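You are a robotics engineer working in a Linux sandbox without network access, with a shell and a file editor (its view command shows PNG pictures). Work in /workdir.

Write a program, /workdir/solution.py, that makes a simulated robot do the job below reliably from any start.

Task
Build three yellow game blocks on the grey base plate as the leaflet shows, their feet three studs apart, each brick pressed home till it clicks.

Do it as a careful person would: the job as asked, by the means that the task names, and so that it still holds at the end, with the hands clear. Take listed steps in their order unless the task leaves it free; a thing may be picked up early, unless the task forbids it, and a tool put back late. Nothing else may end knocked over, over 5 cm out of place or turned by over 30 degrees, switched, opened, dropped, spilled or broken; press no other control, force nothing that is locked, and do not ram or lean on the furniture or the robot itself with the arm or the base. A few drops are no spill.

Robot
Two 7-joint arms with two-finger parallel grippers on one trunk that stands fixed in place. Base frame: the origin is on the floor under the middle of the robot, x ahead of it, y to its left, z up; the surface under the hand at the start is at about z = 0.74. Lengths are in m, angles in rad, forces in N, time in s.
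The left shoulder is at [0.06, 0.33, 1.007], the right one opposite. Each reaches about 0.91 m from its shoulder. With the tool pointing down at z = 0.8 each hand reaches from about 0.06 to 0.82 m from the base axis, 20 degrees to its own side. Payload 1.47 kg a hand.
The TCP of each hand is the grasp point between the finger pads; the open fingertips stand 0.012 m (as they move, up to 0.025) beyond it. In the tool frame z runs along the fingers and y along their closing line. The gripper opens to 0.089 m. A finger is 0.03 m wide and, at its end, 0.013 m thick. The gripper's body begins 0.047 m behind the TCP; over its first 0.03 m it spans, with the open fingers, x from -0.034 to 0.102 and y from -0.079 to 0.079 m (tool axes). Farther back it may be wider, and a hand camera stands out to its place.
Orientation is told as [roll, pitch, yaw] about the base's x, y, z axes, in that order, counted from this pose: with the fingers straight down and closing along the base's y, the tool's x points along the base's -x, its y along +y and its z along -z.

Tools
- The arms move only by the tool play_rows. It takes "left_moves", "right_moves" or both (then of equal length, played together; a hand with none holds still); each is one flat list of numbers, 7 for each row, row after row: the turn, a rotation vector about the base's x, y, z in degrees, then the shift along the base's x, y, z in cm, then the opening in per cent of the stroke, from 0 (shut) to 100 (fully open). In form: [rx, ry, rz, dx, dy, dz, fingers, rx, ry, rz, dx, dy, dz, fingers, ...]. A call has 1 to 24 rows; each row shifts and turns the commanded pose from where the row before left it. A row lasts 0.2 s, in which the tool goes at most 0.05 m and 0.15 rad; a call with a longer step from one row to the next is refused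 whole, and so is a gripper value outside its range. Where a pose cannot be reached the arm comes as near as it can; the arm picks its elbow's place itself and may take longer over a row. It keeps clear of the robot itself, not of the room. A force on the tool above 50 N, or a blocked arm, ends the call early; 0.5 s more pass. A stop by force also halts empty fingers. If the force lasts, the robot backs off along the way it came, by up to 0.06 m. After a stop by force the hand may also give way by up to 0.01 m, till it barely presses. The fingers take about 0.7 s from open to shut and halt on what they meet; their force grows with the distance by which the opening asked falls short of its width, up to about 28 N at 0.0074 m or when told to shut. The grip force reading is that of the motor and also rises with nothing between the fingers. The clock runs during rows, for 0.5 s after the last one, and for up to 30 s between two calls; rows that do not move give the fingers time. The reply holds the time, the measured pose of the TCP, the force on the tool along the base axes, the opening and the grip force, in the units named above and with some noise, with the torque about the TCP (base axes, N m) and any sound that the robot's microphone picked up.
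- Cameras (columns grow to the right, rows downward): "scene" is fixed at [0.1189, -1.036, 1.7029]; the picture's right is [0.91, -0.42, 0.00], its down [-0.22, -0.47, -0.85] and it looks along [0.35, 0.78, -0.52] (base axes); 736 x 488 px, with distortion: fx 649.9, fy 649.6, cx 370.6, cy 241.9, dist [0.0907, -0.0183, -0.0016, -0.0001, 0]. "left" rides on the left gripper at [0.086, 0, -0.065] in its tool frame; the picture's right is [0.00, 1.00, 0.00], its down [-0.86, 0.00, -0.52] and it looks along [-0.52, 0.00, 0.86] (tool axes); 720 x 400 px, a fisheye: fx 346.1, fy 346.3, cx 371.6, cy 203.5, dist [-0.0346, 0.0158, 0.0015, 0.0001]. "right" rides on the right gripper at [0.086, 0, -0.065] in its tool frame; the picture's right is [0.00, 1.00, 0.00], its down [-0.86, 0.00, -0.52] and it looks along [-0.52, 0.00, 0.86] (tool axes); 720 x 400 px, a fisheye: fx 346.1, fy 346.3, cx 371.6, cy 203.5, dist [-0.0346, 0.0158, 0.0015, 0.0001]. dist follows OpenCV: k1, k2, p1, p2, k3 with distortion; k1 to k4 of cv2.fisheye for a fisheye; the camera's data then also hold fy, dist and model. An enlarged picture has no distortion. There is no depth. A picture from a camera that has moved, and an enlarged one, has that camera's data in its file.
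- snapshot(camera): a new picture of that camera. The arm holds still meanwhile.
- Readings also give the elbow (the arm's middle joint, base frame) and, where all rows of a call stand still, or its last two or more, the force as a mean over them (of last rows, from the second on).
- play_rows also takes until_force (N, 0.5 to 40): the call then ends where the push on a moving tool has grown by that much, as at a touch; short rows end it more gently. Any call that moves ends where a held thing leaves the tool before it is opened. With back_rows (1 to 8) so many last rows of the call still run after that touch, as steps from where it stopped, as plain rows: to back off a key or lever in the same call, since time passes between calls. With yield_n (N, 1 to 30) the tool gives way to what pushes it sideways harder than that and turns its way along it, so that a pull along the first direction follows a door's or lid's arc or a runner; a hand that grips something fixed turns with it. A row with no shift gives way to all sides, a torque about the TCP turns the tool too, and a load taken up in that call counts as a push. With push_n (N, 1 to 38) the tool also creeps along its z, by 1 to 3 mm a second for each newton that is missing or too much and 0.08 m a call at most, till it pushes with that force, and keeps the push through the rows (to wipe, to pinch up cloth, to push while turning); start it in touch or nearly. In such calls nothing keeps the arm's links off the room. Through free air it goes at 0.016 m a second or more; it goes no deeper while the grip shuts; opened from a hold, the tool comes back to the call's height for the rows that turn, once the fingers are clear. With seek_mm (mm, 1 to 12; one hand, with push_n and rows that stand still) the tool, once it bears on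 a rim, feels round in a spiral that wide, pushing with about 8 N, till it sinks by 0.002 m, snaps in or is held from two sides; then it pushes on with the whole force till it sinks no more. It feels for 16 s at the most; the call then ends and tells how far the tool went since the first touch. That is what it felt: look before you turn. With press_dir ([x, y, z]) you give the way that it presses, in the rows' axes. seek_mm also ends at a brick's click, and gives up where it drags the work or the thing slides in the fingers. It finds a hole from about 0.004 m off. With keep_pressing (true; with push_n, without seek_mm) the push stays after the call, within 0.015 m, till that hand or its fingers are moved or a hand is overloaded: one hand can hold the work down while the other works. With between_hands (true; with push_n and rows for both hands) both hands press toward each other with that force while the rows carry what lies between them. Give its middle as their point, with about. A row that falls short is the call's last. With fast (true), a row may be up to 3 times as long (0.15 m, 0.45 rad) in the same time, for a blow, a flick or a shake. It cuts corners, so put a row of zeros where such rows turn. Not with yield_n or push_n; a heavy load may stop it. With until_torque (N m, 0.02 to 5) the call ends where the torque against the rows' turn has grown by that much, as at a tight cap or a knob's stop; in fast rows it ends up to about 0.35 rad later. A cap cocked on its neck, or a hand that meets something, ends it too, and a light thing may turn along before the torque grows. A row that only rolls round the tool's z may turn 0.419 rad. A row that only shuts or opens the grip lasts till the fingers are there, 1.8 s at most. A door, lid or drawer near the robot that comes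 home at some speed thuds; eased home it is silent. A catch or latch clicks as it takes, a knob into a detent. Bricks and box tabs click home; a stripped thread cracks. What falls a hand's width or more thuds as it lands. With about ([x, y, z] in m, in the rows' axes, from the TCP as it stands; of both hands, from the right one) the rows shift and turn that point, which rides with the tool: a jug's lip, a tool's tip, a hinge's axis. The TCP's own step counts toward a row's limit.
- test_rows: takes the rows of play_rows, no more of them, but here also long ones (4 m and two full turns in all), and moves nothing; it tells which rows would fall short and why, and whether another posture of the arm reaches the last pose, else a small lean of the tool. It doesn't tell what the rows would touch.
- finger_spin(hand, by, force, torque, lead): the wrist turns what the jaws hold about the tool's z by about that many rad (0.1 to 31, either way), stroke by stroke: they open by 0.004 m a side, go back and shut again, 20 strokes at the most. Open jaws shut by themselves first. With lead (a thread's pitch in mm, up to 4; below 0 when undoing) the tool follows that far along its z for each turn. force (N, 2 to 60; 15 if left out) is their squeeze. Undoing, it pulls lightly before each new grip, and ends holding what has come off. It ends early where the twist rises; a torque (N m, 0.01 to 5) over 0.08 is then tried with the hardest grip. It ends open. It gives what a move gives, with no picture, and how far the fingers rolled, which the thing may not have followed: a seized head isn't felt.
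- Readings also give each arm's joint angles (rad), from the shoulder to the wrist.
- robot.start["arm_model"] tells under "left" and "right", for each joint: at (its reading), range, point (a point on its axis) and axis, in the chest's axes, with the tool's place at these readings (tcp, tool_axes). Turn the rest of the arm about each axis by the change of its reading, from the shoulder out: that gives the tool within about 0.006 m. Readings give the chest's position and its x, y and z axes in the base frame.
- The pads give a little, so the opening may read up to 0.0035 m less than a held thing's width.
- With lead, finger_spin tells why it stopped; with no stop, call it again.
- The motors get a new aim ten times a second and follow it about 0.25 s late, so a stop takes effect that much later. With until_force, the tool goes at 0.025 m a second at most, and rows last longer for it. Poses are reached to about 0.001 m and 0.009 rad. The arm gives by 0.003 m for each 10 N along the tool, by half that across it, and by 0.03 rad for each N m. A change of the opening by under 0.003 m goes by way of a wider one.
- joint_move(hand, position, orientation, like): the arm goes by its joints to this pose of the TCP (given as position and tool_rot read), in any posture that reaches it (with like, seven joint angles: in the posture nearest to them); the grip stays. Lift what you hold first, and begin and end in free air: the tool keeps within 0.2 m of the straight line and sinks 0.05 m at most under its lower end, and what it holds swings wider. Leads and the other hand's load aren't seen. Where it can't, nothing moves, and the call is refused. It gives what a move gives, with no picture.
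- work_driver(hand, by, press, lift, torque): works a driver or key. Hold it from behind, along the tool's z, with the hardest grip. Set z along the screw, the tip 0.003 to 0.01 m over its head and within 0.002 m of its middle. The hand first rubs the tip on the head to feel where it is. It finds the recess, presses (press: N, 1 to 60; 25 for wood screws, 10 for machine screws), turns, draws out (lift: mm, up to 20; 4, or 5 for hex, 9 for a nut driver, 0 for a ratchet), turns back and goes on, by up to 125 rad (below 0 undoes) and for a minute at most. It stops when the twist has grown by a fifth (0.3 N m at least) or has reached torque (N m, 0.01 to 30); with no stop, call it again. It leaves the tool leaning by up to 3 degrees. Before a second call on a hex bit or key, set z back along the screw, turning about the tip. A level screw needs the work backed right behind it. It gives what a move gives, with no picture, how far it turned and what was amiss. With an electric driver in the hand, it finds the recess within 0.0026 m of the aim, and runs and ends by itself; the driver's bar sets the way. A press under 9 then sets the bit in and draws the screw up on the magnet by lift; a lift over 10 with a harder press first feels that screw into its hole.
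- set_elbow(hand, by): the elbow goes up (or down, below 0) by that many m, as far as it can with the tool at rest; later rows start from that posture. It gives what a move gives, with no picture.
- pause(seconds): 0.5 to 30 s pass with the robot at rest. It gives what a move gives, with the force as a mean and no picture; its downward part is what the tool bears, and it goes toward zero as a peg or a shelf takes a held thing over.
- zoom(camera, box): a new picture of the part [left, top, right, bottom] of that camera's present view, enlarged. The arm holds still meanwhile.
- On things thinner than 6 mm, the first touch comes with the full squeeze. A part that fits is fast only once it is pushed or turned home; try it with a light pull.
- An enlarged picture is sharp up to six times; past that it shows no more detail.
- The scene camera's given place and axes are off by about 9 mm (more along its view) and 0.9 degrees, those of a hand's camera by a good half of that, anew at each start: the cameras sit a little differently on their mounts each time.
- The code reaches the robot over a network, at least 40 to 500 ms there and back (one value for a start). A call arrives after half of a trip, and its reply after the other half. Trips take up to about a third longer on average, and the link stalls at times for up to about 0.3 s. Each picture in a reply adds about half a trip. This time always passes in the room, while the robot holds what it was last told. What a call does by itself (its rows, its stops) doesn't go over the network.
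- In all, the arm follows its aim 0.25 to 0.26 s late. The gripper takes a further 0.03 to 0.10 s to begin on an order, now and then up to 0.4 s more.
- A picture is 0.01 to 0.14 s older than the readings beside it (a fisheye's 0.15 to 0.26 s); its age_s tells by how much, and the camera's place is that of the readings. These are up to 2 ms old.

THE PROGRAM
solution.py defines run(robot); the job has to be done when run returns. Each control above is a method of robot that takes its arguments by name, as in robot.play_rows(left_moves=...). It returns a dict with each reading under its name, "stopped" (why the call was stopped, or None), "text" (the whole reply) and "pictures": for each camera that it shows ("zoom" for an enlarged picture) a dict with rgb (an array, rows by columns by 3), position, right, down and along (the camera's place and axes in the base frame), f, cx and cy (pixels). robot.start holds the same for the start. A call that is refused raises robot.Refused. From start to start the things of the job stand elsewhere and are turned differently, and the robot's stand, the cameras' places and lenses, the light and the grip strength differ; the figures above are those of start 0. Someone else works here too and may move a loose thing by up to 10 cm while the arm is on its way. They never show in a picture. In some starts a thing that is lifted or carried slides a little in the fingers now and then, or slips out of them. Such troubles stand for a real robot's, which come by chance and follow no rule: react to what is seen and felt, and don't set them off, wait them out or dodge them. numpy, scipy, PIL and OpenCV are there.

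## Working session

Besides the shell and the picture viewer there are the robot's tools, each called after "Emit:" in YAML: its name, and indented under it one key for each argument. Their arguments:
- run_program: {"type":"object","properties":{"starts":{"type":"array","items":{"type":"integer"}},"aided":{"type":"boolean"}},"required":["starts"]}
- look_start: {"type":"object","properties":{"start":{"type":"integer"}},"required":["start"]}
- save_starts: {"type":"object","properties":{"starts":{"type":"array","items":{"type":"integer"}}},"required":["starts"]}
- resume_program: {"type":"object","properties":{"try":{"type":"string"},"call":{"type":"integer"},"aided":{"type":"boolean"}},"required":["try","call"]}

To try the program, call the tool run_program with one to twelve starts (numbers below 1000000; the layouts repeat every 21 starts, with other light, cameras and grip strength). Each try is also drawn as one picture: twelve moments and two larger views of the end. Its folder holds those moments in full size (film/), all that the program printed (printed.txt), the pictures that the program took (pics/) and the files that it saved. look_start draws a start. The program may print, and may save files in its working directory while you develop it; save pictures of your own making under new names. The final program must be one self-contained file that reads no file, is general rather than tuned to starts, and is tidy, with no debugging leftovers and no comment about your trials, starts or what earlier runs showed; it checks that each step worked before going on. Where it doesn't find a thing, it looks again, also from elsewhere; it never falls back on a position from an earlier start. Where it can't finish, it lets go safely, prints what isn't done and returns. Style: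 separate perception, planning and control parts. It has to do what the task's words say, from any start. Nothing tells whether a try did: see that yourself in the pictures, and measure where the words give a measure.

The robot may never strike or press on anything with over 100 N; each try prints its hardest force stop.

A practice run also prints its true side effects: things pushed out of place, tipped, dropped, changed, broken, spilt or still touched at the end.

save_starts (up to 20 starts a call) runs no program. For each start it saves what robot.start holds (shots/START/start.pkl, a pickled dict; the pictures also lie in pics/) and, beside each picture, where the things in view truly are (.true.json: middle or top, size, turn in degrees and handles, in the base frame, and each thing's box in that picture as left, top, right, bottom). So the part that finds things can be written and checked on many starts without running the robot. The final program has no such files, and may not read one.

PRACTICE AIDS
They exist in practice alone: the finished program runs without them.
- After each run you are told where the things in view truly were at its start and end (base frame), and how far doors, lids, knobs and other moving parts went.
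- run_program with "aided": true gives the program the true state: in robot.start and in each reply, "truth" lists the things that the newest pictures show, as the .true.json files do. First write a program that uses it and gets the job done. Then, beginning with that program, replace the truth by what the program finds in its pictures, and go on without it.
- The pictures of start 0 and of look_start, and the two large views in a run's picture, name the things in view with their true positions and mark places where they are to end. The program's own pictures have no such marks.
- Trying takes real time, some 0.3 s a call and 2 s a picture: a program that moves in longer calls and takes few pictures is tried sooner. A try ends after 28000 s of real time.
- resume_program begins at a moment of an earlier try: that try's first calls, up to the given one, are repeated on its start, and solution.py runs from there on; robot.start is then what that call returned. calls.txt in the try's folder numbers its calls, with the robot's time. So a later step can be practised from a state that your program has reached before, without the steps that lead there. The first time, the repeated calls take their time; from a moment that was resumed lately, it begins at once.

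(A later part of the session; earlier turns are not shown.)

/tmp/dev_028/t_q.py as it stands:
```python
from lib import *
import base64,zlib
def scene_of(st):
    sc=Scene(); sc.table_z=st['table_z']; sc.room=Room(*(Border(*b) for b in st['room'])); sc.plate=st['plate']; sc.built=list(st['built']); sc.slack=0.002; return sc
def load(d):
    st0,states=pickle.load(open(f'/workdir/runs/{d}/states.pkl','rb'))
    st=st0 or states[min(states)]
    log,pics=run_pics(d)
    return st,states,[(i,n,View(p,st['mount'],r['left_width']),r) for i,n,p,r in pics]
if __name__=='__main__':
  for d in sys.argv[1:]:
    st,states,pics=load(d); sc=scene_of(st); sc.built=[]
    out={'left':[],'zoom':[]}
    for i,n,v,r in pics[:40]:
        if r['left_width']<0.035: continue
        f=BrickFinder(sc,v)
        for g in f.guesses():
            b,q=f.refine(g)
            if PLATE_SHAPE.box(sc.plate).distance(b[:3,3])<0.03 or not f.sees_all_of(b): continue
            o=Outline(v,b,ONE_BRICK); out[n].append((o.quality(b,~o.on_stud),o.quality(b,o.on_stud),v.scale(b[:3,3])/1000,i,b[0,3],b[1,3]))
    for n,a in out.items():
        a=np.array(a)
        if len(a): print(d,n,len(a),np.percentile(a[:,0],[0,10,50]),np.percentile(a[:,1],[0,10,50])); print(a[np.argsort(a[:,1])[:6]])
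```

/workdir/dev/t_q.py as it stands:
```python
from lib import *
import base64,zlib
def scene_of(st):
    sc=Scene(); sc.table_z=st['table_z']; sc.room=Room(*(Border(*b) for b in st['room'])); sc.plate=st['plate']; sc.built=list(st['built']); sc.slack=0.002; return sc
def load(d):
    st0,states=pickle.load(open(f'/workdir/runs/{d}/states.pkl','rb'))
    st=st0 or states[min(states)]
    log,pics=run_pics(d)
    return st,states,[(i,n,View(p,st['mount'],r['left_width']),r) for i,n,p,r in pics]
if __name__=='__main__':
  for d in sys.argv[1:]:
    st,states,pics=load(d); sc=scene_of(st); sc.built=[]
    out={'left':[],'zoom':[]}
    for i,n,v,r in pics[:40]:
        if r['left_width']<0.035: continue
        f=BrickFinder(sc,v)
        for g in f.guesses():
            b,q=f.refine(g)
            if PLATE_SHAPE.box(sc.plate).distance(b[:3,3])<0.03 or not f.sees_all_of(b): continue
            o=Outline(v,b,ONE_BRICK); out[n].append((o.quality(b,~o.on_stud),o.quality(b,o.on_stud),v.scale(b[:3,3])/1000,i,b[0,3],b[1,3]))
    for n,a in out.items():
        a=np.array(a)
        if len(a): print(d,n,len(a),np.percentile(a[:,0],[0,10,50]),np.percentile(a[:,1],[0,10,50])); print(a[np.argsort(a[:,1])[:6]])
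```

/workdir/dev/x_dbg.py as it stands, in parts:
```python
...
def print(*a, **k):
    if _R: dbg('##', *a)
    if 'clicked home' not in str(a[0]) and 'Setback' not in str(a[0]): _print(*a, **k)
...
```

```bash
cd /workdir; ls runs/030_start14 | head -20; ls runs/030_start14/film; python3 - <<'E'
import pickle,numpy as np
st,states=pickle.load(open('runs/030_start14/states.pkl','rb'))
k=sorted(states)[3]; print(states[k]['room'])
E
cat dev/f3b_find.py
```

```text
calls.txt
dbg.txt
film
film.png
log.pkl
pics
printed.txt
solution.py
states.pkl
00_0s.png
01_74s.png
02_158s.png
03_390s.png
04_668s.png
05_918s.png
06_1259s.png
07_1729s.png
08_2250s.png
09_2771s.png
10_3234s.png
11_3696s.png
[(array([0.65, 0.47]), array([ 0., -1.])), (array([0.396, 0.235]), array([1., 0.])), (array([0.816, 0.25 ]), array([-0.99680171, -0.07991469])), (array([0.616, 0.004]), array([0.00599996, 0.999982  ]))]


class TopView:
    """One view unrolled on the work area: where it is yellow, and where it is grey and studded."""

    YELLOW = 0.36

    def __init__(self, scene, view, boxes=(), step=0.001):
        self.raster = scene.room.raster(step, rim=0.03)
        self.inside = scene.room.depth(self.raster.xy) > 0.003
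        hidden = view.hidden(boxes, scene.slack)
        features = np.dstack([view.yellowness, view.log[..., 1]])
        low, seen_low = view.unroll(features, self.raster.at(scene.table_z + 0.002), hidden)
        high, seen_high = view.unroll(view.yellowness, self.raster.at(scene.table_z + 0.008), hidden)
        self.seen = seen_low & seen_high & self.inside
        self.table_tint = np.percentile(low[self.seen, 0], 15) if self.seen.any() else 0.0
        self.tint, self.brightness = low[..., 0] - self.table_tint, low[..., 1]
        self.yellow = (np.minimum(low[..., 0], high) - self.table_tint > self.YELLOW) & self.seen

    def plate_evidence(self):
        """Above zero where the plate may be, below zero on the bare table, zero where nothing tells."""
        step = self.raster.step
        detail = np.abs(self.brightness - cv2.GaussianBlur(self.brightness, (0, 0), 0.002 / step))
        studded = np.clip(cv2.GaussianBlur(detail, (0, 0), 0.003 / step) / 0.015 - 1, -1, 1)
        grey = np.clip((self.tint - 0.11) / 0.06, -1, 1)
        bricks = cv2.dilate((self.tint > 0.4).astype(np.uint8), np.ones((5, 5), np.uint8)) > 0
        return ((studded + grey) / 2 * (self.seen & ~bricks)).astype(np.float32)


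def best_rectangle(raster, evidence, size, rim, yaws):
    """Where a rectangle best covers the evidence and its surroundings don't: a score up to 1, x, y, yaw."""
    best = (-np.inf,)
    for yaw in yaws:
        reach = np.hypot(*size[:2]) / 2 + 1.5 * rim
        inner = raster.rectangle(size, yaw, reach)
        ring = raster.rectangle(size + 2 * rim, yaw, reach) - inner
        scores = cv2.filter2D(evidence, -1, (inner - ring) / inner.sum(), borderType=cv2.BORDER_CONSTANT)
        row, column = np.unravel_index(scores.argmax(), scores.shape)
        best = max(best, (scores[row, column], raster.x[row], raster.y[column], yaw))
    return best


GOOD_FIT = 0.4


def brick_quality(outline, brick):
    """How well a brick's edges fit; where its studs are large enough to tell, they have to fit too."""
    quality = outline.quality(brick, ~outline.on_stud)
    if outline.view.scale(brick[:3, 3]) * STUD_RADIUS > 6 and outline.on_stud.sum() > 30:
        quality = min(quality, 2 * outline.quality(brick, outline.on_stud))
    return quality


def fit_brick(view, guess, boxes, reach, yaws=(0.0,)):
    """The pose of a brick near guess, at the same height and tilt, and how well it fits."""
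    outline = Outline(view, guess, ONE_BRICK, boxes)
    if len(outline) < 40:
        return guess, 0.0
    scale = view.scale(guess[:3, 3])
    brick = best_shift(outline, guess, reach, reach / 4, yaws, int(np.clip(round(0.0005 * scale), 1, 2)))
    outline = Outline(view, brick, ONE_BRICK, boxes)
    brick = fit_pose([outline], brick, ON_THE_TABLE, (max(3, round(0.0007 * scale)), 3, 2, 2))
    return brick, brick_quality(outline, brick)


class BrickFinder:
    """Finds the loose bricks in one view."""

    def __init__(self, scene, view, boxes=()):
        self.scene, self.view = scene, view
        self.boxes = [*scene.built_boxes(0.002), *boxes]
        self.top = TopView(scene, view, self.boxes)

    def guesses(self):
        """Rough poses of whatever is yellow, taken for bricks that stand upright."""
        raster = self.top.raster
        count, labels, stats, _ = cv2.connectedComponentsWithStats(self.top.yellow.astype(np.uint8))
        for label in range(1, count):
            column, row, columns, rows, area = stats[label]
            window = np.s_[max(0, row - 20):row + rows + 20, max(0, column - 20):column + columns + 20]
            blob, part = (labels[window] == label).astype(np.float32), raster.part(window)
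            while area > 90:
                _, x, y, yaw = best_rectangle(part, blob, BRICK, 0.002, np.arange(0, np.pi, np.pi / 18))
                guess = flat_pose(x, y, self.scene.table_z, yaw)
                covered = BRICK_SHAPE.box(guess).distance(part.at(self.scene.table_z + 0.005)) < 0.006
                if blob[covered].sum() <= 90:
                    break
                blob[covered] = 0
                area = blob.sum()
                yield guess

    def refine(self, guess):
        return fit_brick(self.view, guess, self.boxes, 0.003, np.radians([-8, -4, 0, 4, 8]))

    def sees_all_of(self, brick):
        corners = BRICK_SHAPE.box(brick, 0.002).corners()
        return self.view.shows(corners, [box.moved(np.eye(4), 0.001) for box in self.boxes]).all()


def slide_of(view, held):
    """How far the held brick appears to be from its pose held in the tool frame."""
    before = view.tool @ held
    after = best_shift(Outline(view, before, ONE_BRICK), before, 0.002, 0.0005, [0.0], 1)
    outline = Outline(view, after, ONE_BRICK)
    after = fit_pose([outline], after, ANYHOW)
    if brick_quality(outline, after) < GOOD_FIT:
        return np.inf
    moved = np.linalg.norm(outline.pixels(after)[0] - outline.pixels(before)[0], axis=1)
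    return np.percentile(moved, 90) / view.scale(before[:3, 3])


def stud_miss(error):
    """How far the outer studs miss their places when a brick is off by x, y, z and yaw."""
    x, y, _, yaw = np.abs(error)
    return np.hypot(x + yaw * PITCH / 2, y + yaw * 1.5 * PITCH)
```

View /workdir/start0/pics/000_scene.png

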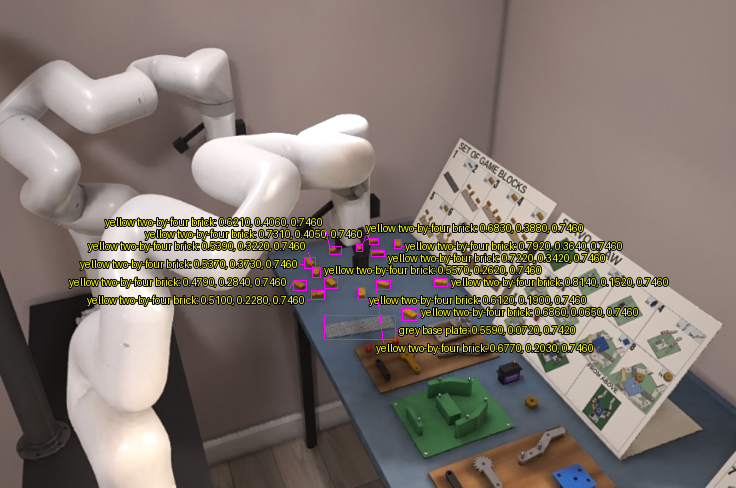

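```bash
cd /workdir; cat dev/mont.py; ls runs/030_start14/pics | head -8; ls runs/030_start14/pics | grep left.png | tail -12; ls shots | head -30; python3 - <<'E'
import json,glob
for f in sorted(glob.glob('shots/14/pics/*.true.json'))[:1]+sorted(glob.glob('shots/14/pics/*scene*.true.json')):
    d=json.load(open(f)); print(f, type(d))
    L=d if isinstance(d,list) else d.get('things',d)
    for t in L: print({k:v for k,v in t.items() if k!='box'})
E
```

```text
import cv2,numpy as np,glob,sys
# mont.py RUN idx... (1-based picture count as in dbg)
d='/workdir/runs/%s/pics/'%sys.argv[1]
fs=sorted((f for f in glob.glob(d+'*.png') if not f.split('/')[-1].startswith('000')),key=lambda f:int(f.split('/')[-1].split('_')[0]))
sel=[fs[int(a)-1] for a in sys.argv[2:]]; print([f.split('/')[-1] for f in sel])
H=400; ims=[]
for f in sel:
    im=cv2.imread(f); s=min(H/im.shape[0],480/im.shape[1]); im=cv2.resize(im,None,fx=s,fy=s,interpolation=cv2.INTER_AREA); c=np.zeros((H,480,3),np.uint8); c[:im.shape[0],:im.shape[1]]=im; ims.append(c)
while len(ims)%3: ims.append(ims[0]*0)
cv2.imwrite('/workdir/pics/v.png',np.vstack([np.hstack(ims[i:i+3]) for i in range(0,len(ims),3)]))
000_left.json
000_left.png
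000_right.json
000_right.png
000_scene.json
000_scene.png
008_left.json
008_left.png
2272_left.png
2275_left.png
2278_left.png
234_left.png
238_left.png
241_left.png
329_left.png
332_left.png
335_left.png
693_left.png
696_left.png
701_left.png
0
1
10
11
12
13
14
15
16
17
18
19
2
3
4
5
6
7
8
9
shots/14/pics/000_left.true.json <class 'dict'>
{'name': 'grey base plate', 'centre': [0.484, 0.207, 0.742], 'size': [0.16, 0.048, 0.005], 'yaw': -86.0, 'tilt': 0, 'foot_top_z': [0.74, 0.745]}
{'name': 'yellow two-by-four brick', 'centre': [0.693, 0.178, 0.746], 'size': [0.032, 0.016, 0.011], 'yaw': 105.0, 'tilt': 0, 'foot_top_z': [0.74, 0.751]}
{'name': 'yellow two-by-four brick', 'centre': [0.628, 0.14, 0.746], 'size': [0.032, 0.016, 0.011], 'yaw': -34.0, 'tilt': 0, 'foot_top_z': [0.74, 0.751]}
{'name': 'yellow two-by-four brick', 'centre': [0.519, 0.352, 0.746], 'size': [0.032, 0.016, 0.011], 'yaw': 180.0, 'tilt': 0, 'foot_top_z': [0.74, 0.751]}
{'name': 'yellow two-by-four brick', 'centre': [0.609, 0.262, 0.746], 'size': [0.032, 0.016, 0.011], 'yaw': -106.0, 'tilt': 0, 'foot_top_z': [0.74, 0.751]}
{'name': 'yellow two-by-four brick', 'centre': [0.731, 0.273, 0.746], 'size': [0.032, 0.016, 0.011], 'yaw': 28.0, 'tilt': 0, 'foot_top_z': [0.74, 0.751]}
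{'name': 'yellow two-by-four brick', 'centre': [0.432, 0.016, 0.746], 'size': [0.032, 0.016, 0.011], 'yaw': -10.0, 'tilt': 0, 'foot_top_z': [0.74, 0.751]}
{'name': 'yellow two-by-four brick', 'centre': [0.494, 0.05, 0.746], 'size': [0.032, 0.016, 0.011], 'yaw': 37.0, 'tilt': 0, 'foot_top_z': [0.74, 0.751]}
{'name': 'yellow two-by-four brick', 'centre': [0.759, 0.317, 0.746], 'size': [0.032, 0.016, 0.011], 'yaw': 14.0, 'tilt': 0, 'foot_top_z': [0.74, 0.751]}
{'name': 'yellow two-by-four brick', 'centre': [0.735, 0.079, 0.746], 'size': [0.032, 0.016, 0.011], 'yaw': -69.0, 'tilt': 0, 'foot_top_z': [0.74, 0.751]}
{'name': 'yellow two-by-four brick', 'centre': [0.45, 0.376, 0.746], 'size': [0.032, 0.016, 0.011], 'yaw': -80.0, 'tilt': 0, 'foot_top_z': [0.74, 0.751]}
{'name': 'yellow two-by-four brick', 'centre': [0.554, 0.174, 0.746], 'size': [0.032, 0.016, 0.011], 'yaw': 137.0, 'tilt': 0, 'foot_top_z': [0.74, 0.751]}
{'name': 'yellow two-by-four brick', 'centre': [0.68, 0.286, 0.746], 'size': [0.032, 0.016, 0.011], 'yaw': -18.0, 'tilt': 0, 'foot_top_z': [0.74, 0.751]}
{'name': 'yellow two-by-four brick', 'centre': [0.705, 0.344, 0.746], 'size': [0.032, 0.016, 0.011], 'yaw': 104.0, 'tilt': 0, 'foot_top_z': [0.74, 0.751]}
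{'name': 'yellow two-by-four brick', 'centre': [0.429, 0.159, 0.746], 'size': [0.032, 0.016, 0.011], 'yaw': -91.0, 'tilt': 0, 'foot_top_z': [0.74, 0.751]}
{'name': 'yellow two-by-four brick', 'centre': [0.414, 0.2, 0.746], 'size': [0.032, 0.016, 0.011], 'yaw': -180.0, 'tilt': 0, 'foot_top_z': [0.74, 0.751]}
shots/14/pics/000_scene.true.json <class 'dict'>
{'name': 'grey base plate', 'centre': [0.484, 0.207, 0.742], 'size': [0.16, 0.048, 0.005], 'yaw': -86.0, 'tilt': 0, 'foot_top_z': [0.74, 0.745]}
{'name': 'yellow two-by-four brick', 'centre': [0.693, 0.178, 0.746], 'size': [0.032, 0.016, 0.011], 'yaw': 105.0, 'tilt': 0, 'foot_top_z': [0.74, 0.751]}
{'name': 'yellow two-by-four brick', 'centre': [0.628, 0.14, 0.746], 'size': [0.032, 0.016, 0.011], 'yaw': -34.0, 'tilt': 0, 'foot_top_z': [0.74, 0.751]}
{'name': 'yellow two-by-four brick', 'centre': [0.519, 0.352, 0.746], 'size': [0.032, 0.016, 0.011], 'yaw': 180.0, 'tilt': 0, 'foot_top_z': [0.74, 0.751]}
{'name': 'yellow two-by-four brick', 'centre': [0.609, 0.262, 0.746], 'size': [0.032, 0.016, 0.011], 'yaw': -106.0, 'tilt': 0, 'foot_top_z': [0.74, 0.751]}
{'name': 'yellow two-by-four brick', 'centre': [0.731, 0.273, 0.746], 'size': [0.032, 0.016, 0.011], 'yaw': 28.0, 'tilt': 0, 'foot_top_z': [0.74, 0.751]}
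{'name': 'yellow two-by-four brick', 'centre': [0.432, 0.016, 0.746], 'size': [0.032, 0.016, 0.011], 'yaw': -10.0, 'tilt': 0, 'foot_top_z': [0.74, 0.751]}
{'name': 'yellow two-by-four brick', 'centre': [0.494, 0.05, 0.746], 'size': [0.032, 0.016, 0.011], 'yaw': 37.0, 'tilt': 0, 'foot_top_z': [0.74, 0.751]}
{'name': 'yellow two-by-four brick', 'centre': [0.759, 0.317, 0.746], 'size': [0.032, 0.016, 0.011], 'yaw': 14.0, 'tilt': 0, 'foot_top_z': [0.74, 0.751]}
{'name': 'yellow two-by-four brick', 'centre': [0.735, 0.079, 0.746], 'size': [0.032, 0.016, 0.011], 'yaw': -69.0, 'tilt': 0, 'foot_top_z': [0.74, 0.751]}
{'name': 'yellow two-by-four brick', 'centre': [0.45, 0.376, 0.746], 'size': [0.032, 0.016, 0.011], 'yaw': -80.0, 'tilt': 0, 'foot_top_z': [0.74, 0.751]}
{'name': 'yellow two-by-four brick', 'centre': [0.554, 0.174, 0.746], 'size': [0.032, 0.016, 0.011], 'yaw': 137.0, 'tilt': 0, 'foot_top_z': [0.74, 0.751]}
{'name': 'yellow two-by-four brick', 'centre': [0.68, 0.286, 0.746], 'size': [0.032, 0.016, 0.011], 'yaw': -18.0, 'tilt': 0, 'foot_top_z': [0.74, 0.751]}
{'name': 'yellow two-by-four brick', 'centre': [0.705, 0.344, 0.746], 'size': [0.032, 0.016, 0.011], 'yaw': 104.0, 'tilt': 0, 'foot_top_z': [0.74, 0.751]}
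{'name': 'yellow two-by-four brick', 'centre': [0.429, 0.159, 0.746], 'size': [0.032, 0.016, 0.011], 'yaw': -91.0, 'tilt': 0, 'foot_top_z': [0.74, 0.751]}
{'name': 'yellow two-by-four brick', 'centre': [0.414, 0.2, 0.746], 'size': [0.032, 0.016, 0.011], 'yaw': -180.0, 'tilt': 0, 'foot_top_z': [0.74, 0.751]}
```

```bash
cd /workdir; python3 - <<'E'
import cv2,numpy as np
d='runs/030_start14/pics/'
ims=[cv2.imread(d+f) for f in ('2272_left.png','2275_left.png','2278_left.png')]+[cv2.resize(cv2.imread(d+'000_scene.png'),(603,400))]
ims[3]=np.hstack([ims[3],np.zeros((400,117,3),np.uint8)])
cv2.imwrite('pics/v.png',np.vstack([np.hstack(ims[:2]),np.hstack(ims[2:])]))
E
```

```text
(no output)
```

View /workdir/pics/v.png

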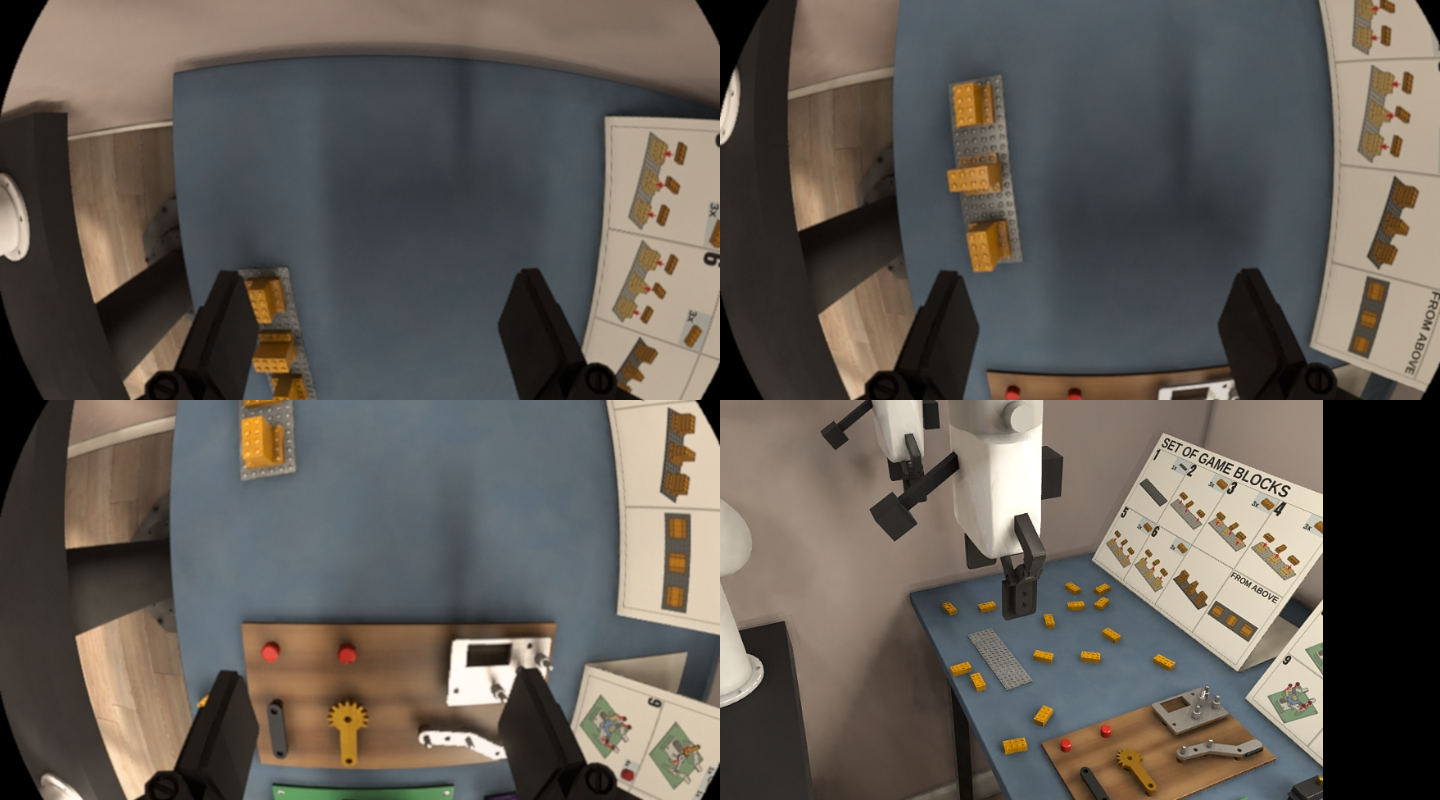

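```bash
cd /workdir; python3 - <<'E'
import cv2,numpy as np,glob
seen={}
for d in sorted(glob.glob('runs/0*_start*')):
    s=int(d.split('start')[1])
    fs=sorted(f for f in glob.glob(d+'/pics/*_left.png') if not f.split('/')[-1].startswith('000'))
    fs=sorted(fs,key=lambda f:int(f.split('/')[-1].split('_')[0]))
    if len(fs)>=3 and int(d[5:8])>=18: seen[s%21]=(d,fs[:3])
print({k:v[0][5:] for k,v in seen.items()})
import json
ims=[]
for k,(d,fs) in sorted(seen.items()):
    f=min(fs,key=lambda f:json.load(open(f[:-3]+'json'))['position'][1])
    im=cv2.resize(cv2.imread(f),None,fx=0.55,fy=0.55,interpolation=cv2.INTER_AREA); cv2.putText(im,str(k),(5,20),0,0.7,(0,255,0),2); ims.append(im)
while len(ims)%4: ims.append(ims[0]*0)
cv2.imwrite('pics/v.png',np.vstack([np.hstack(ims[i:i+4]) for i in range(0,len(ims),4)]))
E
```

```text
{17: '020_start17', 11: '021_start11', 12: '028_start33', 14: '030_start14', 15: '021_start15', 16: '021_start16', 4: '028_start25', 6: '028_start27', 7: '029_start7', 0: '028_start21', 3: '029_start3', 1: '030_start1', 5: '030_start5', 9: '030_start9'}
```

View /workdir/pics/v.png

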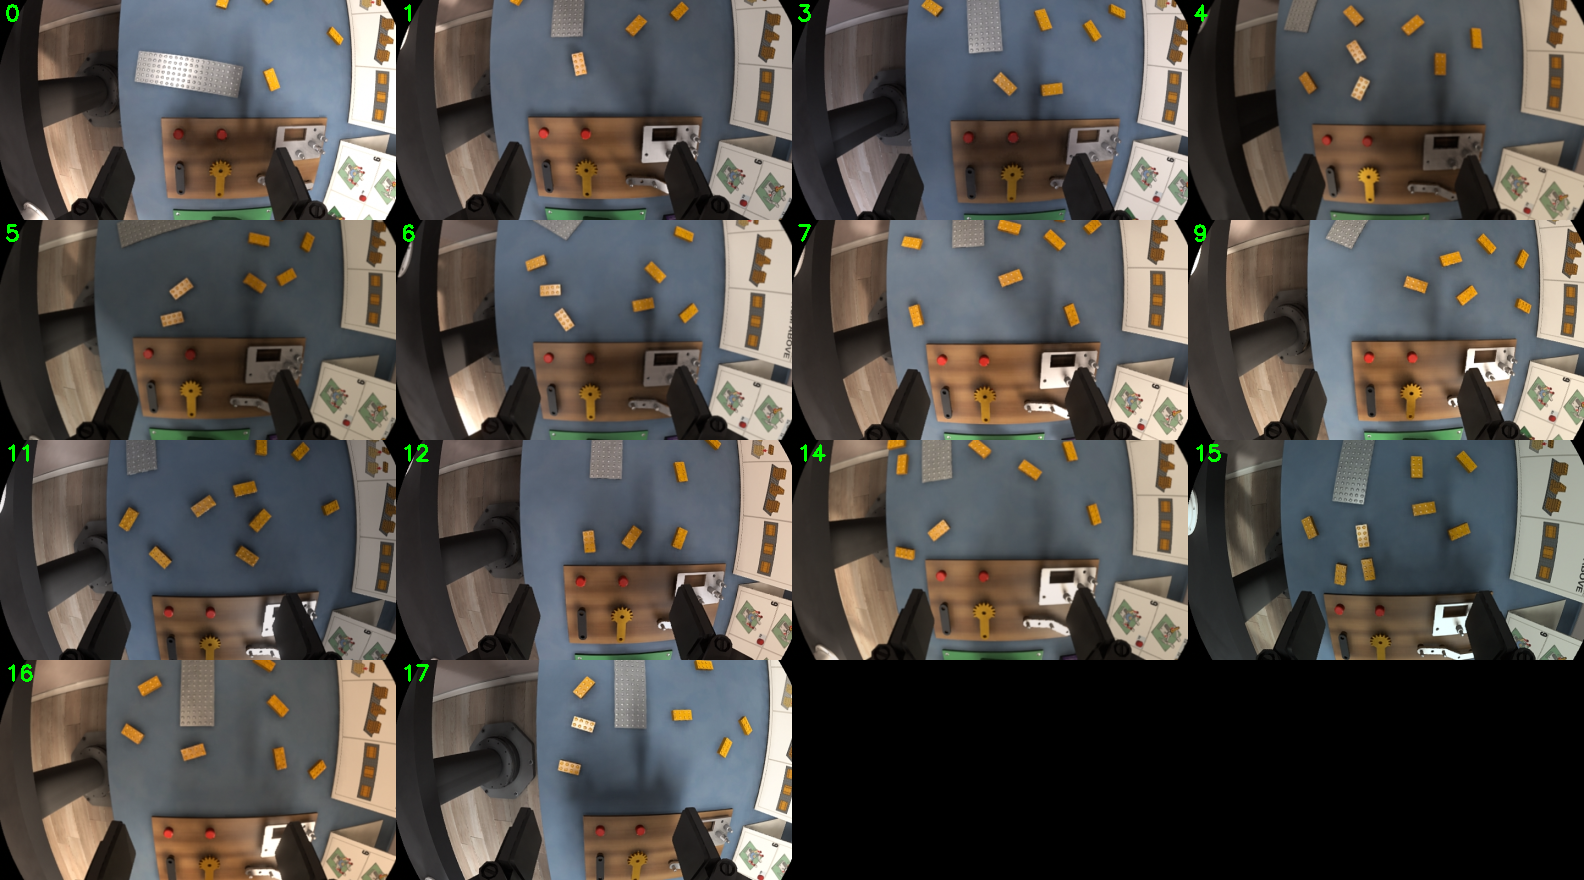

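```bash
cd /workdir; for d in runs/02[0-9]_* runs/030_*; do [ -f $d/dbg.txt ] && echo "$d $(grep -c 'clicked home' $d/dbg.txt) | $(grep -E 'not where|turned up|slipped' $d/dbg.txt | sed 's/## Setback at brick//' | cut -c1-70 | head -4 | tr '\n' ';')"; done | cut -c1-260; cat dev/t_state.py; cat dev/t_cover.py | head -40
```

```text
runs/022_start7 0 | 
runs/024_start7 0 | 
runs/025_start7 0 | 
runs/026_start0 1 | 
runs/026_start3 10 | 
runs/027_start3 0 | 
runs/028_start21 7 | 
runs/028_start22 14 | 81/17 135s  2: the brick is not where it was.;
runs/028_start25 15 | 
runs/028_start27 15 | 
runs/028_start28 14 | 
runs/028_start33 14 | 190/39 256s  4: the brick is not where it was.;
runs/029_start3 8 | 
runs/029_start7 0 | 
runs/030_start1 15 | 
runs/030_start14 14 | 
runs/030_start5 15 | 
runs/030_start9 15 | 
from t_q import *
def job_of(d,call=None):
    st0,states=pickle.load(open(f'/workdir/runs/{d}/states.pkl','rb'))
    st=states[max(k for k in states if call is None or k<=call)]
    sc=scene_of(st); sc.todo=sc.todo[len(sc.built):]; sc.loose=[Brick(*b) for b in st['loose']]; sc.hold=st['hold'] and Hold(*(st['hold']+(False,))[:4])
    kin=Kinematics(st['start']); plan=Planner(kin,sc); gp=GraspPlanner(plan)
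    return st,sc,kin,plan,gp
from t_state import *
def cover(d,margin=None,slope=None,shove=False,W=(0.018,0.026,0.035,0.045,0.06),L=(0.035,0.045,0.06,0.08)):
    st,sc,kin,plan,gp=job_of(d,80)
    if margin is not None: plan.LEAFLET_MARGIN,plan.LEAFLET_SLOPE=margin,slope
    r=sc.room; sc.plate[:2,3]=(r.front.point[0]+0.1,r.wall.point[1]-0.3); T0=plan.survey_poses()[2]
    print(d,'leaflet x %.3f wall y %.3f'%(r.leaflet.point[0],r.wall.point[1]))
    for w in W:
        row=[]
        for l in L:
            p=np.linalg.solve([r.wall.inward,r.leaflet.inward],[w+r.wall.inward@r.wall.point,l+r.leaflet.inward@r.leaflet.point]); s=''
            for yaw in np.radians(range(0,180,20)):
                b=Brick(flat_pose(*p,sc.table_z,yaw)); sc.loose=[b]
                if r.wall.depth(BRICK_SHAPE.box(b.pose).corners()).min()<0.001: s+=' '; continue
                s+='.' if gp.to_move([b],T0) else 's' if shove and gp.stroke(b) else 'X'
            row.append(s)
        print('  wall %2.0f '%(w*1000),' | '.join(row),flush=True)
if __name__=='__main__':
    for d in sys.argv[1:]:
        cover(d); cover(d,0.005,0.54)
```

```bash
cd /workdir; grep -nE "Setback|move \[|found|gripped|TEST|hangs" runs/030_start9/dbg.txt | cut -c1-170 | sed -n 1,75p
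```

```text
4:41/10 67s    gripped 0.0316 25.4 [0.12 0.   0.05]
21:73/16 106s    gripped 0.0315 24.7 [ 0.26 -0.02  0.02]
42:113/23 154s    gripped 0.0321 24.8 [-0.23  0.11  0.16]
45:115/24 156s TEST drop 0 [103.71 -67.84  29.69][ -0.    -0.02 -27.79]
46:117/24 158s ## Setback at brick 3: TEST dropped.
50:147/32 203s    found True [636.14 393.57 748.22] tilt 91
52:147/32 203s move [636.48 392.86 769.91][-64.78 -15.  ] 0.032 0.042 0.45
53:154/32 220s    gripped 0.0316 25.3 [ 0.26 -0.03  0.22]
55:174/36 251s    found True [638.07 367.37 745.27] tilt 0
57:181/37 262s    gripped 0.0316 25.4 [-0.13 -0.18  0.1 ]
73:211/43 299s    gripped 0.0318 24.8 [-0.06 -0.17 -0.09]
76:213/44 303s TEST drop 2 [ 65.35 -15.3   44.27][ 0.04  0.15 86.43]
77:215/44 305s ## Setback at brick 4: TEST dropped.
82:244/51 346s    found True [584.24 374.17 748.64] tilt 15
84:244/51 346s move [589.4  353.83 771.22][104.25   0.  ] 0.016 0.028 0.31
85:249/51 358s    gripped 0.0162 25.4 [ 0.05  0.06 -0.12]
86:252/52 360s    hangs? lying (np.float64(0.69), '[0.16 0.15 0.  ][ 0.   -0.    0.01]') hanging 0.16
89:264/54 379s    gripped 0.0318 24.7 [0.3  0.13 0.22]
106:297/60 426s    gripped 0.0316 24.8 [ 0.05 -0.14 -0.07]
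109:301/61 432s TEST drop 1 [15.96 12.73 30.13][ 0.18 -0.05 64.72]
110:303/61 434s ## Setback at brick 5: TEST dropped.
115:330/68 471s    found True [526.72 349.09 749.77] tilt 0
117:330/68 471s move [513.98 365.77 772.41][127.37   0.  ] 0.016 0.026 0.11
118:332/68 479s ## Setback at brick 5: the fingers met something on the way down.
122:354/74 514s ## Setback at brick 5: the plate is not found from close.
127:381/81 554s    found True [527.67 350.67 749.87] tilt 1
129:381/81 554s move [514.91 367.33 772.41][-52.54   0.  ] 0.016 0.026 0.11
130:388/81 573s    gripped 0.0119 24.9 [ 0.91  0.28 12.85]
131:389/81 574s ## Setback at brick 5: stopped (left hand): the held thing left the tool; the commanded pose is now the measured one.
136:414/88 610s    found True [532.24 352.22 749.78] tilt 1
138:414/88 610s move [532.24 353.63 776.27][90.15 30.  ] 0.016 0.038 0.38
139:419/88 622s    gripped 0.0159 25.1 [0.42 0.24 1.19]
140:422/89 624s    hangs? lying False hanging 0.02
141:422/89 624s ## The plate hangs on the brick; it is pried off.
143:426/90 628s    hangs? lying False hanging 0.01
144:426/90 628s ## The plate hangs on the brick; it is pried off.
146:430/91 633s    hangs? lying False hanging 0.02
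147:430/91 633s ## The plate hangs on the brick; it is pried off.
149:434/92 639s    hangs? lying False hanging 0.02
150:434/92 639s ## The plate hangs on the brick; it is pried off.
152:438/93 644s    hangs? lying False hanging 0.01
153:440/93 647s ## Setback at brick 5: a brick does not come off the plate.
158:465/100 687s    found True [531.95 351.39 749.77] tilt 1
160:465/100 687s move [530.75 351.38 775.96][-179.36   30.  ] 0.032 0.042 0.16
161:470/100 701s    gripped 0.0316 25.0 [-0.23 -0.03 -0.08]
162:473/101 703s    hangs? lying (np.float64(0.75), '[-0.    0.04 -0.  ][0.   0.   0.16]') hanging 0.23
165:485/103 719s    gripped 0.0318 24.9 [0.04 0.   0.35]
182:519/109 766s    gripped 0.0318 25.2 [ 0.09 -0.04 -0.25]
207:568/117 824s    gripped 0.032 24.9 [0.03 0.13 0.5 ]
230:614/124 876s    gripped 0.0314 24.7 [-0.05  0.14  0.07]
233:616/125 879s TEST drop 0 [53.08 -8.13 36.1 ][ 0.12 -0.42 76.77]
234:618/125 881s ## Setback at brick 8: TEST dropped.
238:644/131 919s ## Setback at brick 8: the plate is not found from close.
243:671/138 960s    found True [559.92 353.34 759.28] tilt 0
245:671/138 960s move [559.92 353.34 781.87][89.83  0.  ] 0.016 0.026 0.00
246:676/138 972s    gripped 0.0155 24.9 [-0.01  0.16  0.05]
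247:679/139 974s    hangs? lying (np.float64(0.72), '[1.19 0.15 0.  ][ 0.   -0.   -0.14]') hanging 0.15
250:691/141 993s    gripped 0.0317 25.2 [-0.1  -0.08 -0.31]
267:722/147 1030s    gripped 0.0317 25.0 [ 0.01  0.34 -0.24]
270:724/148 1033s TEST drop 2 [55.52  0.47 37.86][  -0.32    0.75 -179.81]
271:726/148 1036s ## Setback at brick 9: TEST dropped.
276:753/155 1073s    found True [560.33 361.68 759.31] tilt 0
278:753/155 1073s move [560.33 361.68 781.48][104.97   0.  ] 0.032 0.042 0.00
279:758/155 1085s    gripped 0.0319 24.5 [-0.25  0.01  0.  ]
280:761/156 1087s    hangs? lying (np.float64(0.7), '[-0.02  0.36  0.  ][ 0.   -0.   -0.01]') hanging 0.08
283:773/158 1103s    gripped 0.0314 24.6 [ 0.02 -0.25  0.22]
305:817/165 1152s    gripped 0.0317 24.8 [-0.1  -0.11 -0.09]
327:864/172 1208s    gripped 0.0317 24.6 [-0.09 -0.27  0.28]
346:900/179 1254s    gripped 0.0159 25.0 [0.07 0.07 0.22]
349:913/181 1274s    gripped 0.0315 25.1 [ 0.3   0.   -0.06]
352:917/182 1280s TEST drop 0 [56.06 13.93 46.36][-0.03 -0.01 14.98]
353:919/182 1282s ## Setback at brick 12: TEST dropped.
357:942/187 1317s    gripped 0.0319 25.0 [-0.24  0.05  0.11]
360:944/188 1319s TEST drop 2 [56.45 -0.72 45.9 ][0.23 0.17 0.09]
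361:946/188 1321s ## Setback at brick 12: TEST dropped.
```

```bash
cd /workdir; cat dev/f1_geom.py | sed -n 1,213p
```

```text
"""Build three game blocks from yellow 2x4 bricks on the grey base plate, as the leaflet shows.

The left arm does the work, guided by its hand camera.  The file has five parts: geometry,
perception, planning, control and the job itself.  Lengths are in m and angles in rad.
"""
import itertools
from dataclasses import dataclass

import cv2
import numpy as np
from scipy.optimize import least_squares
from scipy.spatial.transform import Rotation

# ============================================================================================
# Geometry
# ============================================================================================

PITCH = 0.008
STUD_RADIUS = 0.00234
STUD_HEIGHT = 0.0017
BRICK = np.array([0.0318, 0.0158, 0.0096])
PLATE = np.array([0.1598, 0.0478, 0.0032])
NOMINAL_TABLE_Z = 0.74

TOOL_DOWN = np.diag([-1.0, 1.0, -1.0])
UP = np.array([0.0, 0.0, 1.0])


def pose(position=(0, 0, 0), rotation=None):
    """A 4x4 transform."""
    T = np.eye(4)
    T[:3, 3] = position
    if rotation is not None:
        T[:3, :3] = rotation
    return T


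def turn(rotvec):
    return cv2.Rodrigues(np.asarray(rotvec, float))[0]


def rotvec_of(R):
    return Rotation.from_matrix(R[:3, :3]).as_rotvec()


def flat_pose(x, y, z, yaw):
    return pose((x, y, z), turn([0, 0, yaw]))


def small_pose(v):
    """The transform of a shift v[:3] and a rotation vector v[3:]."""
    return pose(v[:3], turn(v[3:]))


def tool_pose(position, yaw, lean=0.0):
    """A tool pose with a level closing line.  A lean above zero swings the camera up."""
    return pose(position, turn([0, 0, yaw]) @ TOOL_DOWN @ turn([0, lean, 0]))


def inverse(T):
    return pose(-T[:3, :3].T @ T[:3, 3], T[:3, :3].T)


def apply(T, points):
    return np.asarray(points) @ T[:3, :3].T + T[:3, 3]


def yaw_of(T):
    """The turn about the vertical, read from the y axis; it suits parts and the tool alike."""
    return np.arctan2(-T[0, 1], T[1, 1])


def wrap(angle, period=2 * np.pi):
    return (angle + period / 2) % period - period / 2


def lifted(T, height):
    return pose((0, 0, height)) @ T


def step_between(A, B):
    """The shift and the rotation vector, in the base's axes, that lead from pose A to pose B."""
    return np.concatenate([B[:3, 3] - A[:3, 3], rotvec_of(B[:3, :3] @ A[:3, :3].T)])


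def pose_step(shift):
    """A step that only shifts."""
    return np.concatenate([shift, np.zeros(3)])


def flat_error(wanted, actual):
    """Where actual is in the frame of wanted: x, y, z and yaw."""
    error = inverse(wanted) @ actual
    return np.array([*error[:3, 3], yaw_of(error)])


def unit(v):
    return v / np.linalg.norm(v)


def apart(A, B):
    return np.linalg.norm(A[:3, 3] - B[:3, 3])


class Box:
    """A cuboid given by two opposite corners in a frame."""

    SIGNS = np.array(list(itertools.product((-1, 1), repeat=3)))

    def __init__(self, low, high, frame=None):
        low, high = np.asarray(low, float), np.asarray(high, float)
        self.half = np.abs(high - low) / 2
        self.frame = (np.eye(4) if frame is None else frame) @ pose((low + high) / 2)

    @property
    def centre(self):
        return self.frame[:3, 3]

    def moved(self, T, grow=0.0):
        return Box(-self.half - grow, self.half + grow, T @ self.frame)

    def corners(self):
        return apply(self.frame, self.SIGNS * self.half)

    def skin(self, spacing):
        """Points all over the surface."""
        axes = [np.linspace(-1, 1, int(np.ceil(2 * h / spacing)) + 1) for h in self.half]
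        grid = np.stack(np.meshgrid(*axes), axis=-1).reshape(-1, 3)
        return apply(self.frame, grid[np.abs(grid).max(axis=1) == 1] * self.half)

    def distance(self, points):
        """Signed distance of points from the surface."""
        q = np.abs(apply(inverse(self.frame), points)) - self.half
        return np.linalg.norm(np.maximum(q, 0), axis=-1) + np.minimum(q.max(axis=-1), 0)

    def hides(self, eye, points):
        """Which points lie behind the box as seen from eye."""
        back = inverse(self.frame)
        origin = apply(back, eye)
        ray = apply(back, points) - origin
        ray = np.where(np.abs(ray) < 1e-9, 1e-9, ray)
        a, b = (-self.half - origin) / ray, (self.half - origin) / ray
        enter, leave = np.minimum(a, b).max(axis=-1), np.maximum(a, b).min(axis=-1)
        return (enter < leave) & (enter < 1) & (leave > 0)


class Shape:
    """A studded part, origin in the middle of its underside, with points on its edges.

    Each point has the edge's tangent and the normals of the two faces that meet there.
    """

    def __init__(self, size, columns, rows, spacing, per_stud):
        self.size = size
        parts = []
        centre, half = UP * size[2] / 2, size / 2
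        for axis in range(3):
            i, j = (axis + 1) % 3, (axis + 2) % 3
            count = max(1, int(size[axis] / spacing))
            for si, sj in itertools.product((-1, 1), repeat=2):
                tangent, n1, n2 = np.eye(3)[axis], si * np.eye(3)[i], sj * np.eye(3)[j]
                for s in ((np.arange(count) + 0.5) / count - 0.5) * (size[axis] - 0.001):
                    parts.append((centre + (n1 + n2) * half + s * tangent, tangent, n1, n2, False))
        for c, r, k in itertools.product(range(columns), range(rows), range(per_stud)):
            stud = np.array([(c - (columns - 1) / 2) * PITCH, (r - (rows - 1) / 2) * PITCH, size[2] + STUD_HEIGHT])
            out = turn(UP * (k + 0.5) * 2 * np.pi / per_stud)[:, 0]
            parts.append((stud + STUD_RADIUS * out, np.cross(UP, out), UP, UP, True))
        self.points, self.tangents, self.normal1, self.normal2, self.on_stud = map(np.array, zip(*parts))

    def box(self, T, grow=0.0, studs=False):
        x, y, z = self.size
        return Box((-x / 2 - grow, -y / 2 - grow, -grow),
                   (x / 2 + grow, y / 2 + grow, z + grow + studs * STUD_HEIGHT), T)


BRICK_SHAPE = Shape(BRICK, 4, 2, 0.001, 20)
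PLATE_SHAPE = Shape(PLATE, 20, 6, 0.002, 12)
ONE_BRICK = [(BRICK_SHAPE, np.eye(4))]

STROKE = 0.089
PAD_HALF_WIDTH = 0.016
TIP_HEIGHT = 0.0025         # of the fingertips over the underside of the brick that they hold
CAMERA_BOX = Box((0.072, -0.015, -0.064), (0.113, 0.015, -0.101))
BODY_BOXES = [Box((-0.030, -0.054, -0.047), (0.030, 0.054, -0.090)),
              Box((-0.039, -0.056, -0.090), (0.039, 0.056, -0.186)),
              Box((-0.008, -0.088, -0.044), (0.008, 0.088, -0.090)),
              Box((-0.059, -0.019, -0.082), (-0.030, 0.019, -0.121)),
              CAMERA_BOX]


def fingertip_reach(width):
    """How far the fingertips stand beyond the TCP at an opening; they swing on links."""
    return 0.055 * np.sqrt(1 - ((width - 0.018) / 0.11) ** 2) - 0.030


def finger_boxes(width):
    """Pads, fingers and their links in the tool frame."""
    gap, tip = width / 2, fingertip_reach(width)
    tiers = ((0.0065, tip, tip - 0.010), (0.0135, tip - 0.010, tip - 0.040), (0.034, tip - 0.040, -0.05))
    return [Box((-PAD_HALF_WIDTH, side * gap, low), (PAD_HALF_WIDTH, side * (gap + thick), high))
            for thick, low, high in tiers for side in (-1, 1)]


def leaflet_slots():
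    """The places of the 15 bricks on the plate, in the order of the leaflet's steps.

    A block is a foot of two bricks side by side and a tower of three over the foot's seam.
    The middle block stands across the plate, the outer two along it.
    """
    blocks = [flat_pose(-7 * PITCH, 0, PLATE[2], 0), flat_pose(0, 0, PLATE[2], np.pi / 2),
              flat_pose(7 * PITCH, 0, PLATE[2], 0)]
    steps = [(0, PITCH, 0), (0, -PITCH, 0), *((0, 0, layer * BRICK[2]) for layer in (1, 2, 3))]
    return [block @ pose(step) for step in steps for block in blocks]
```

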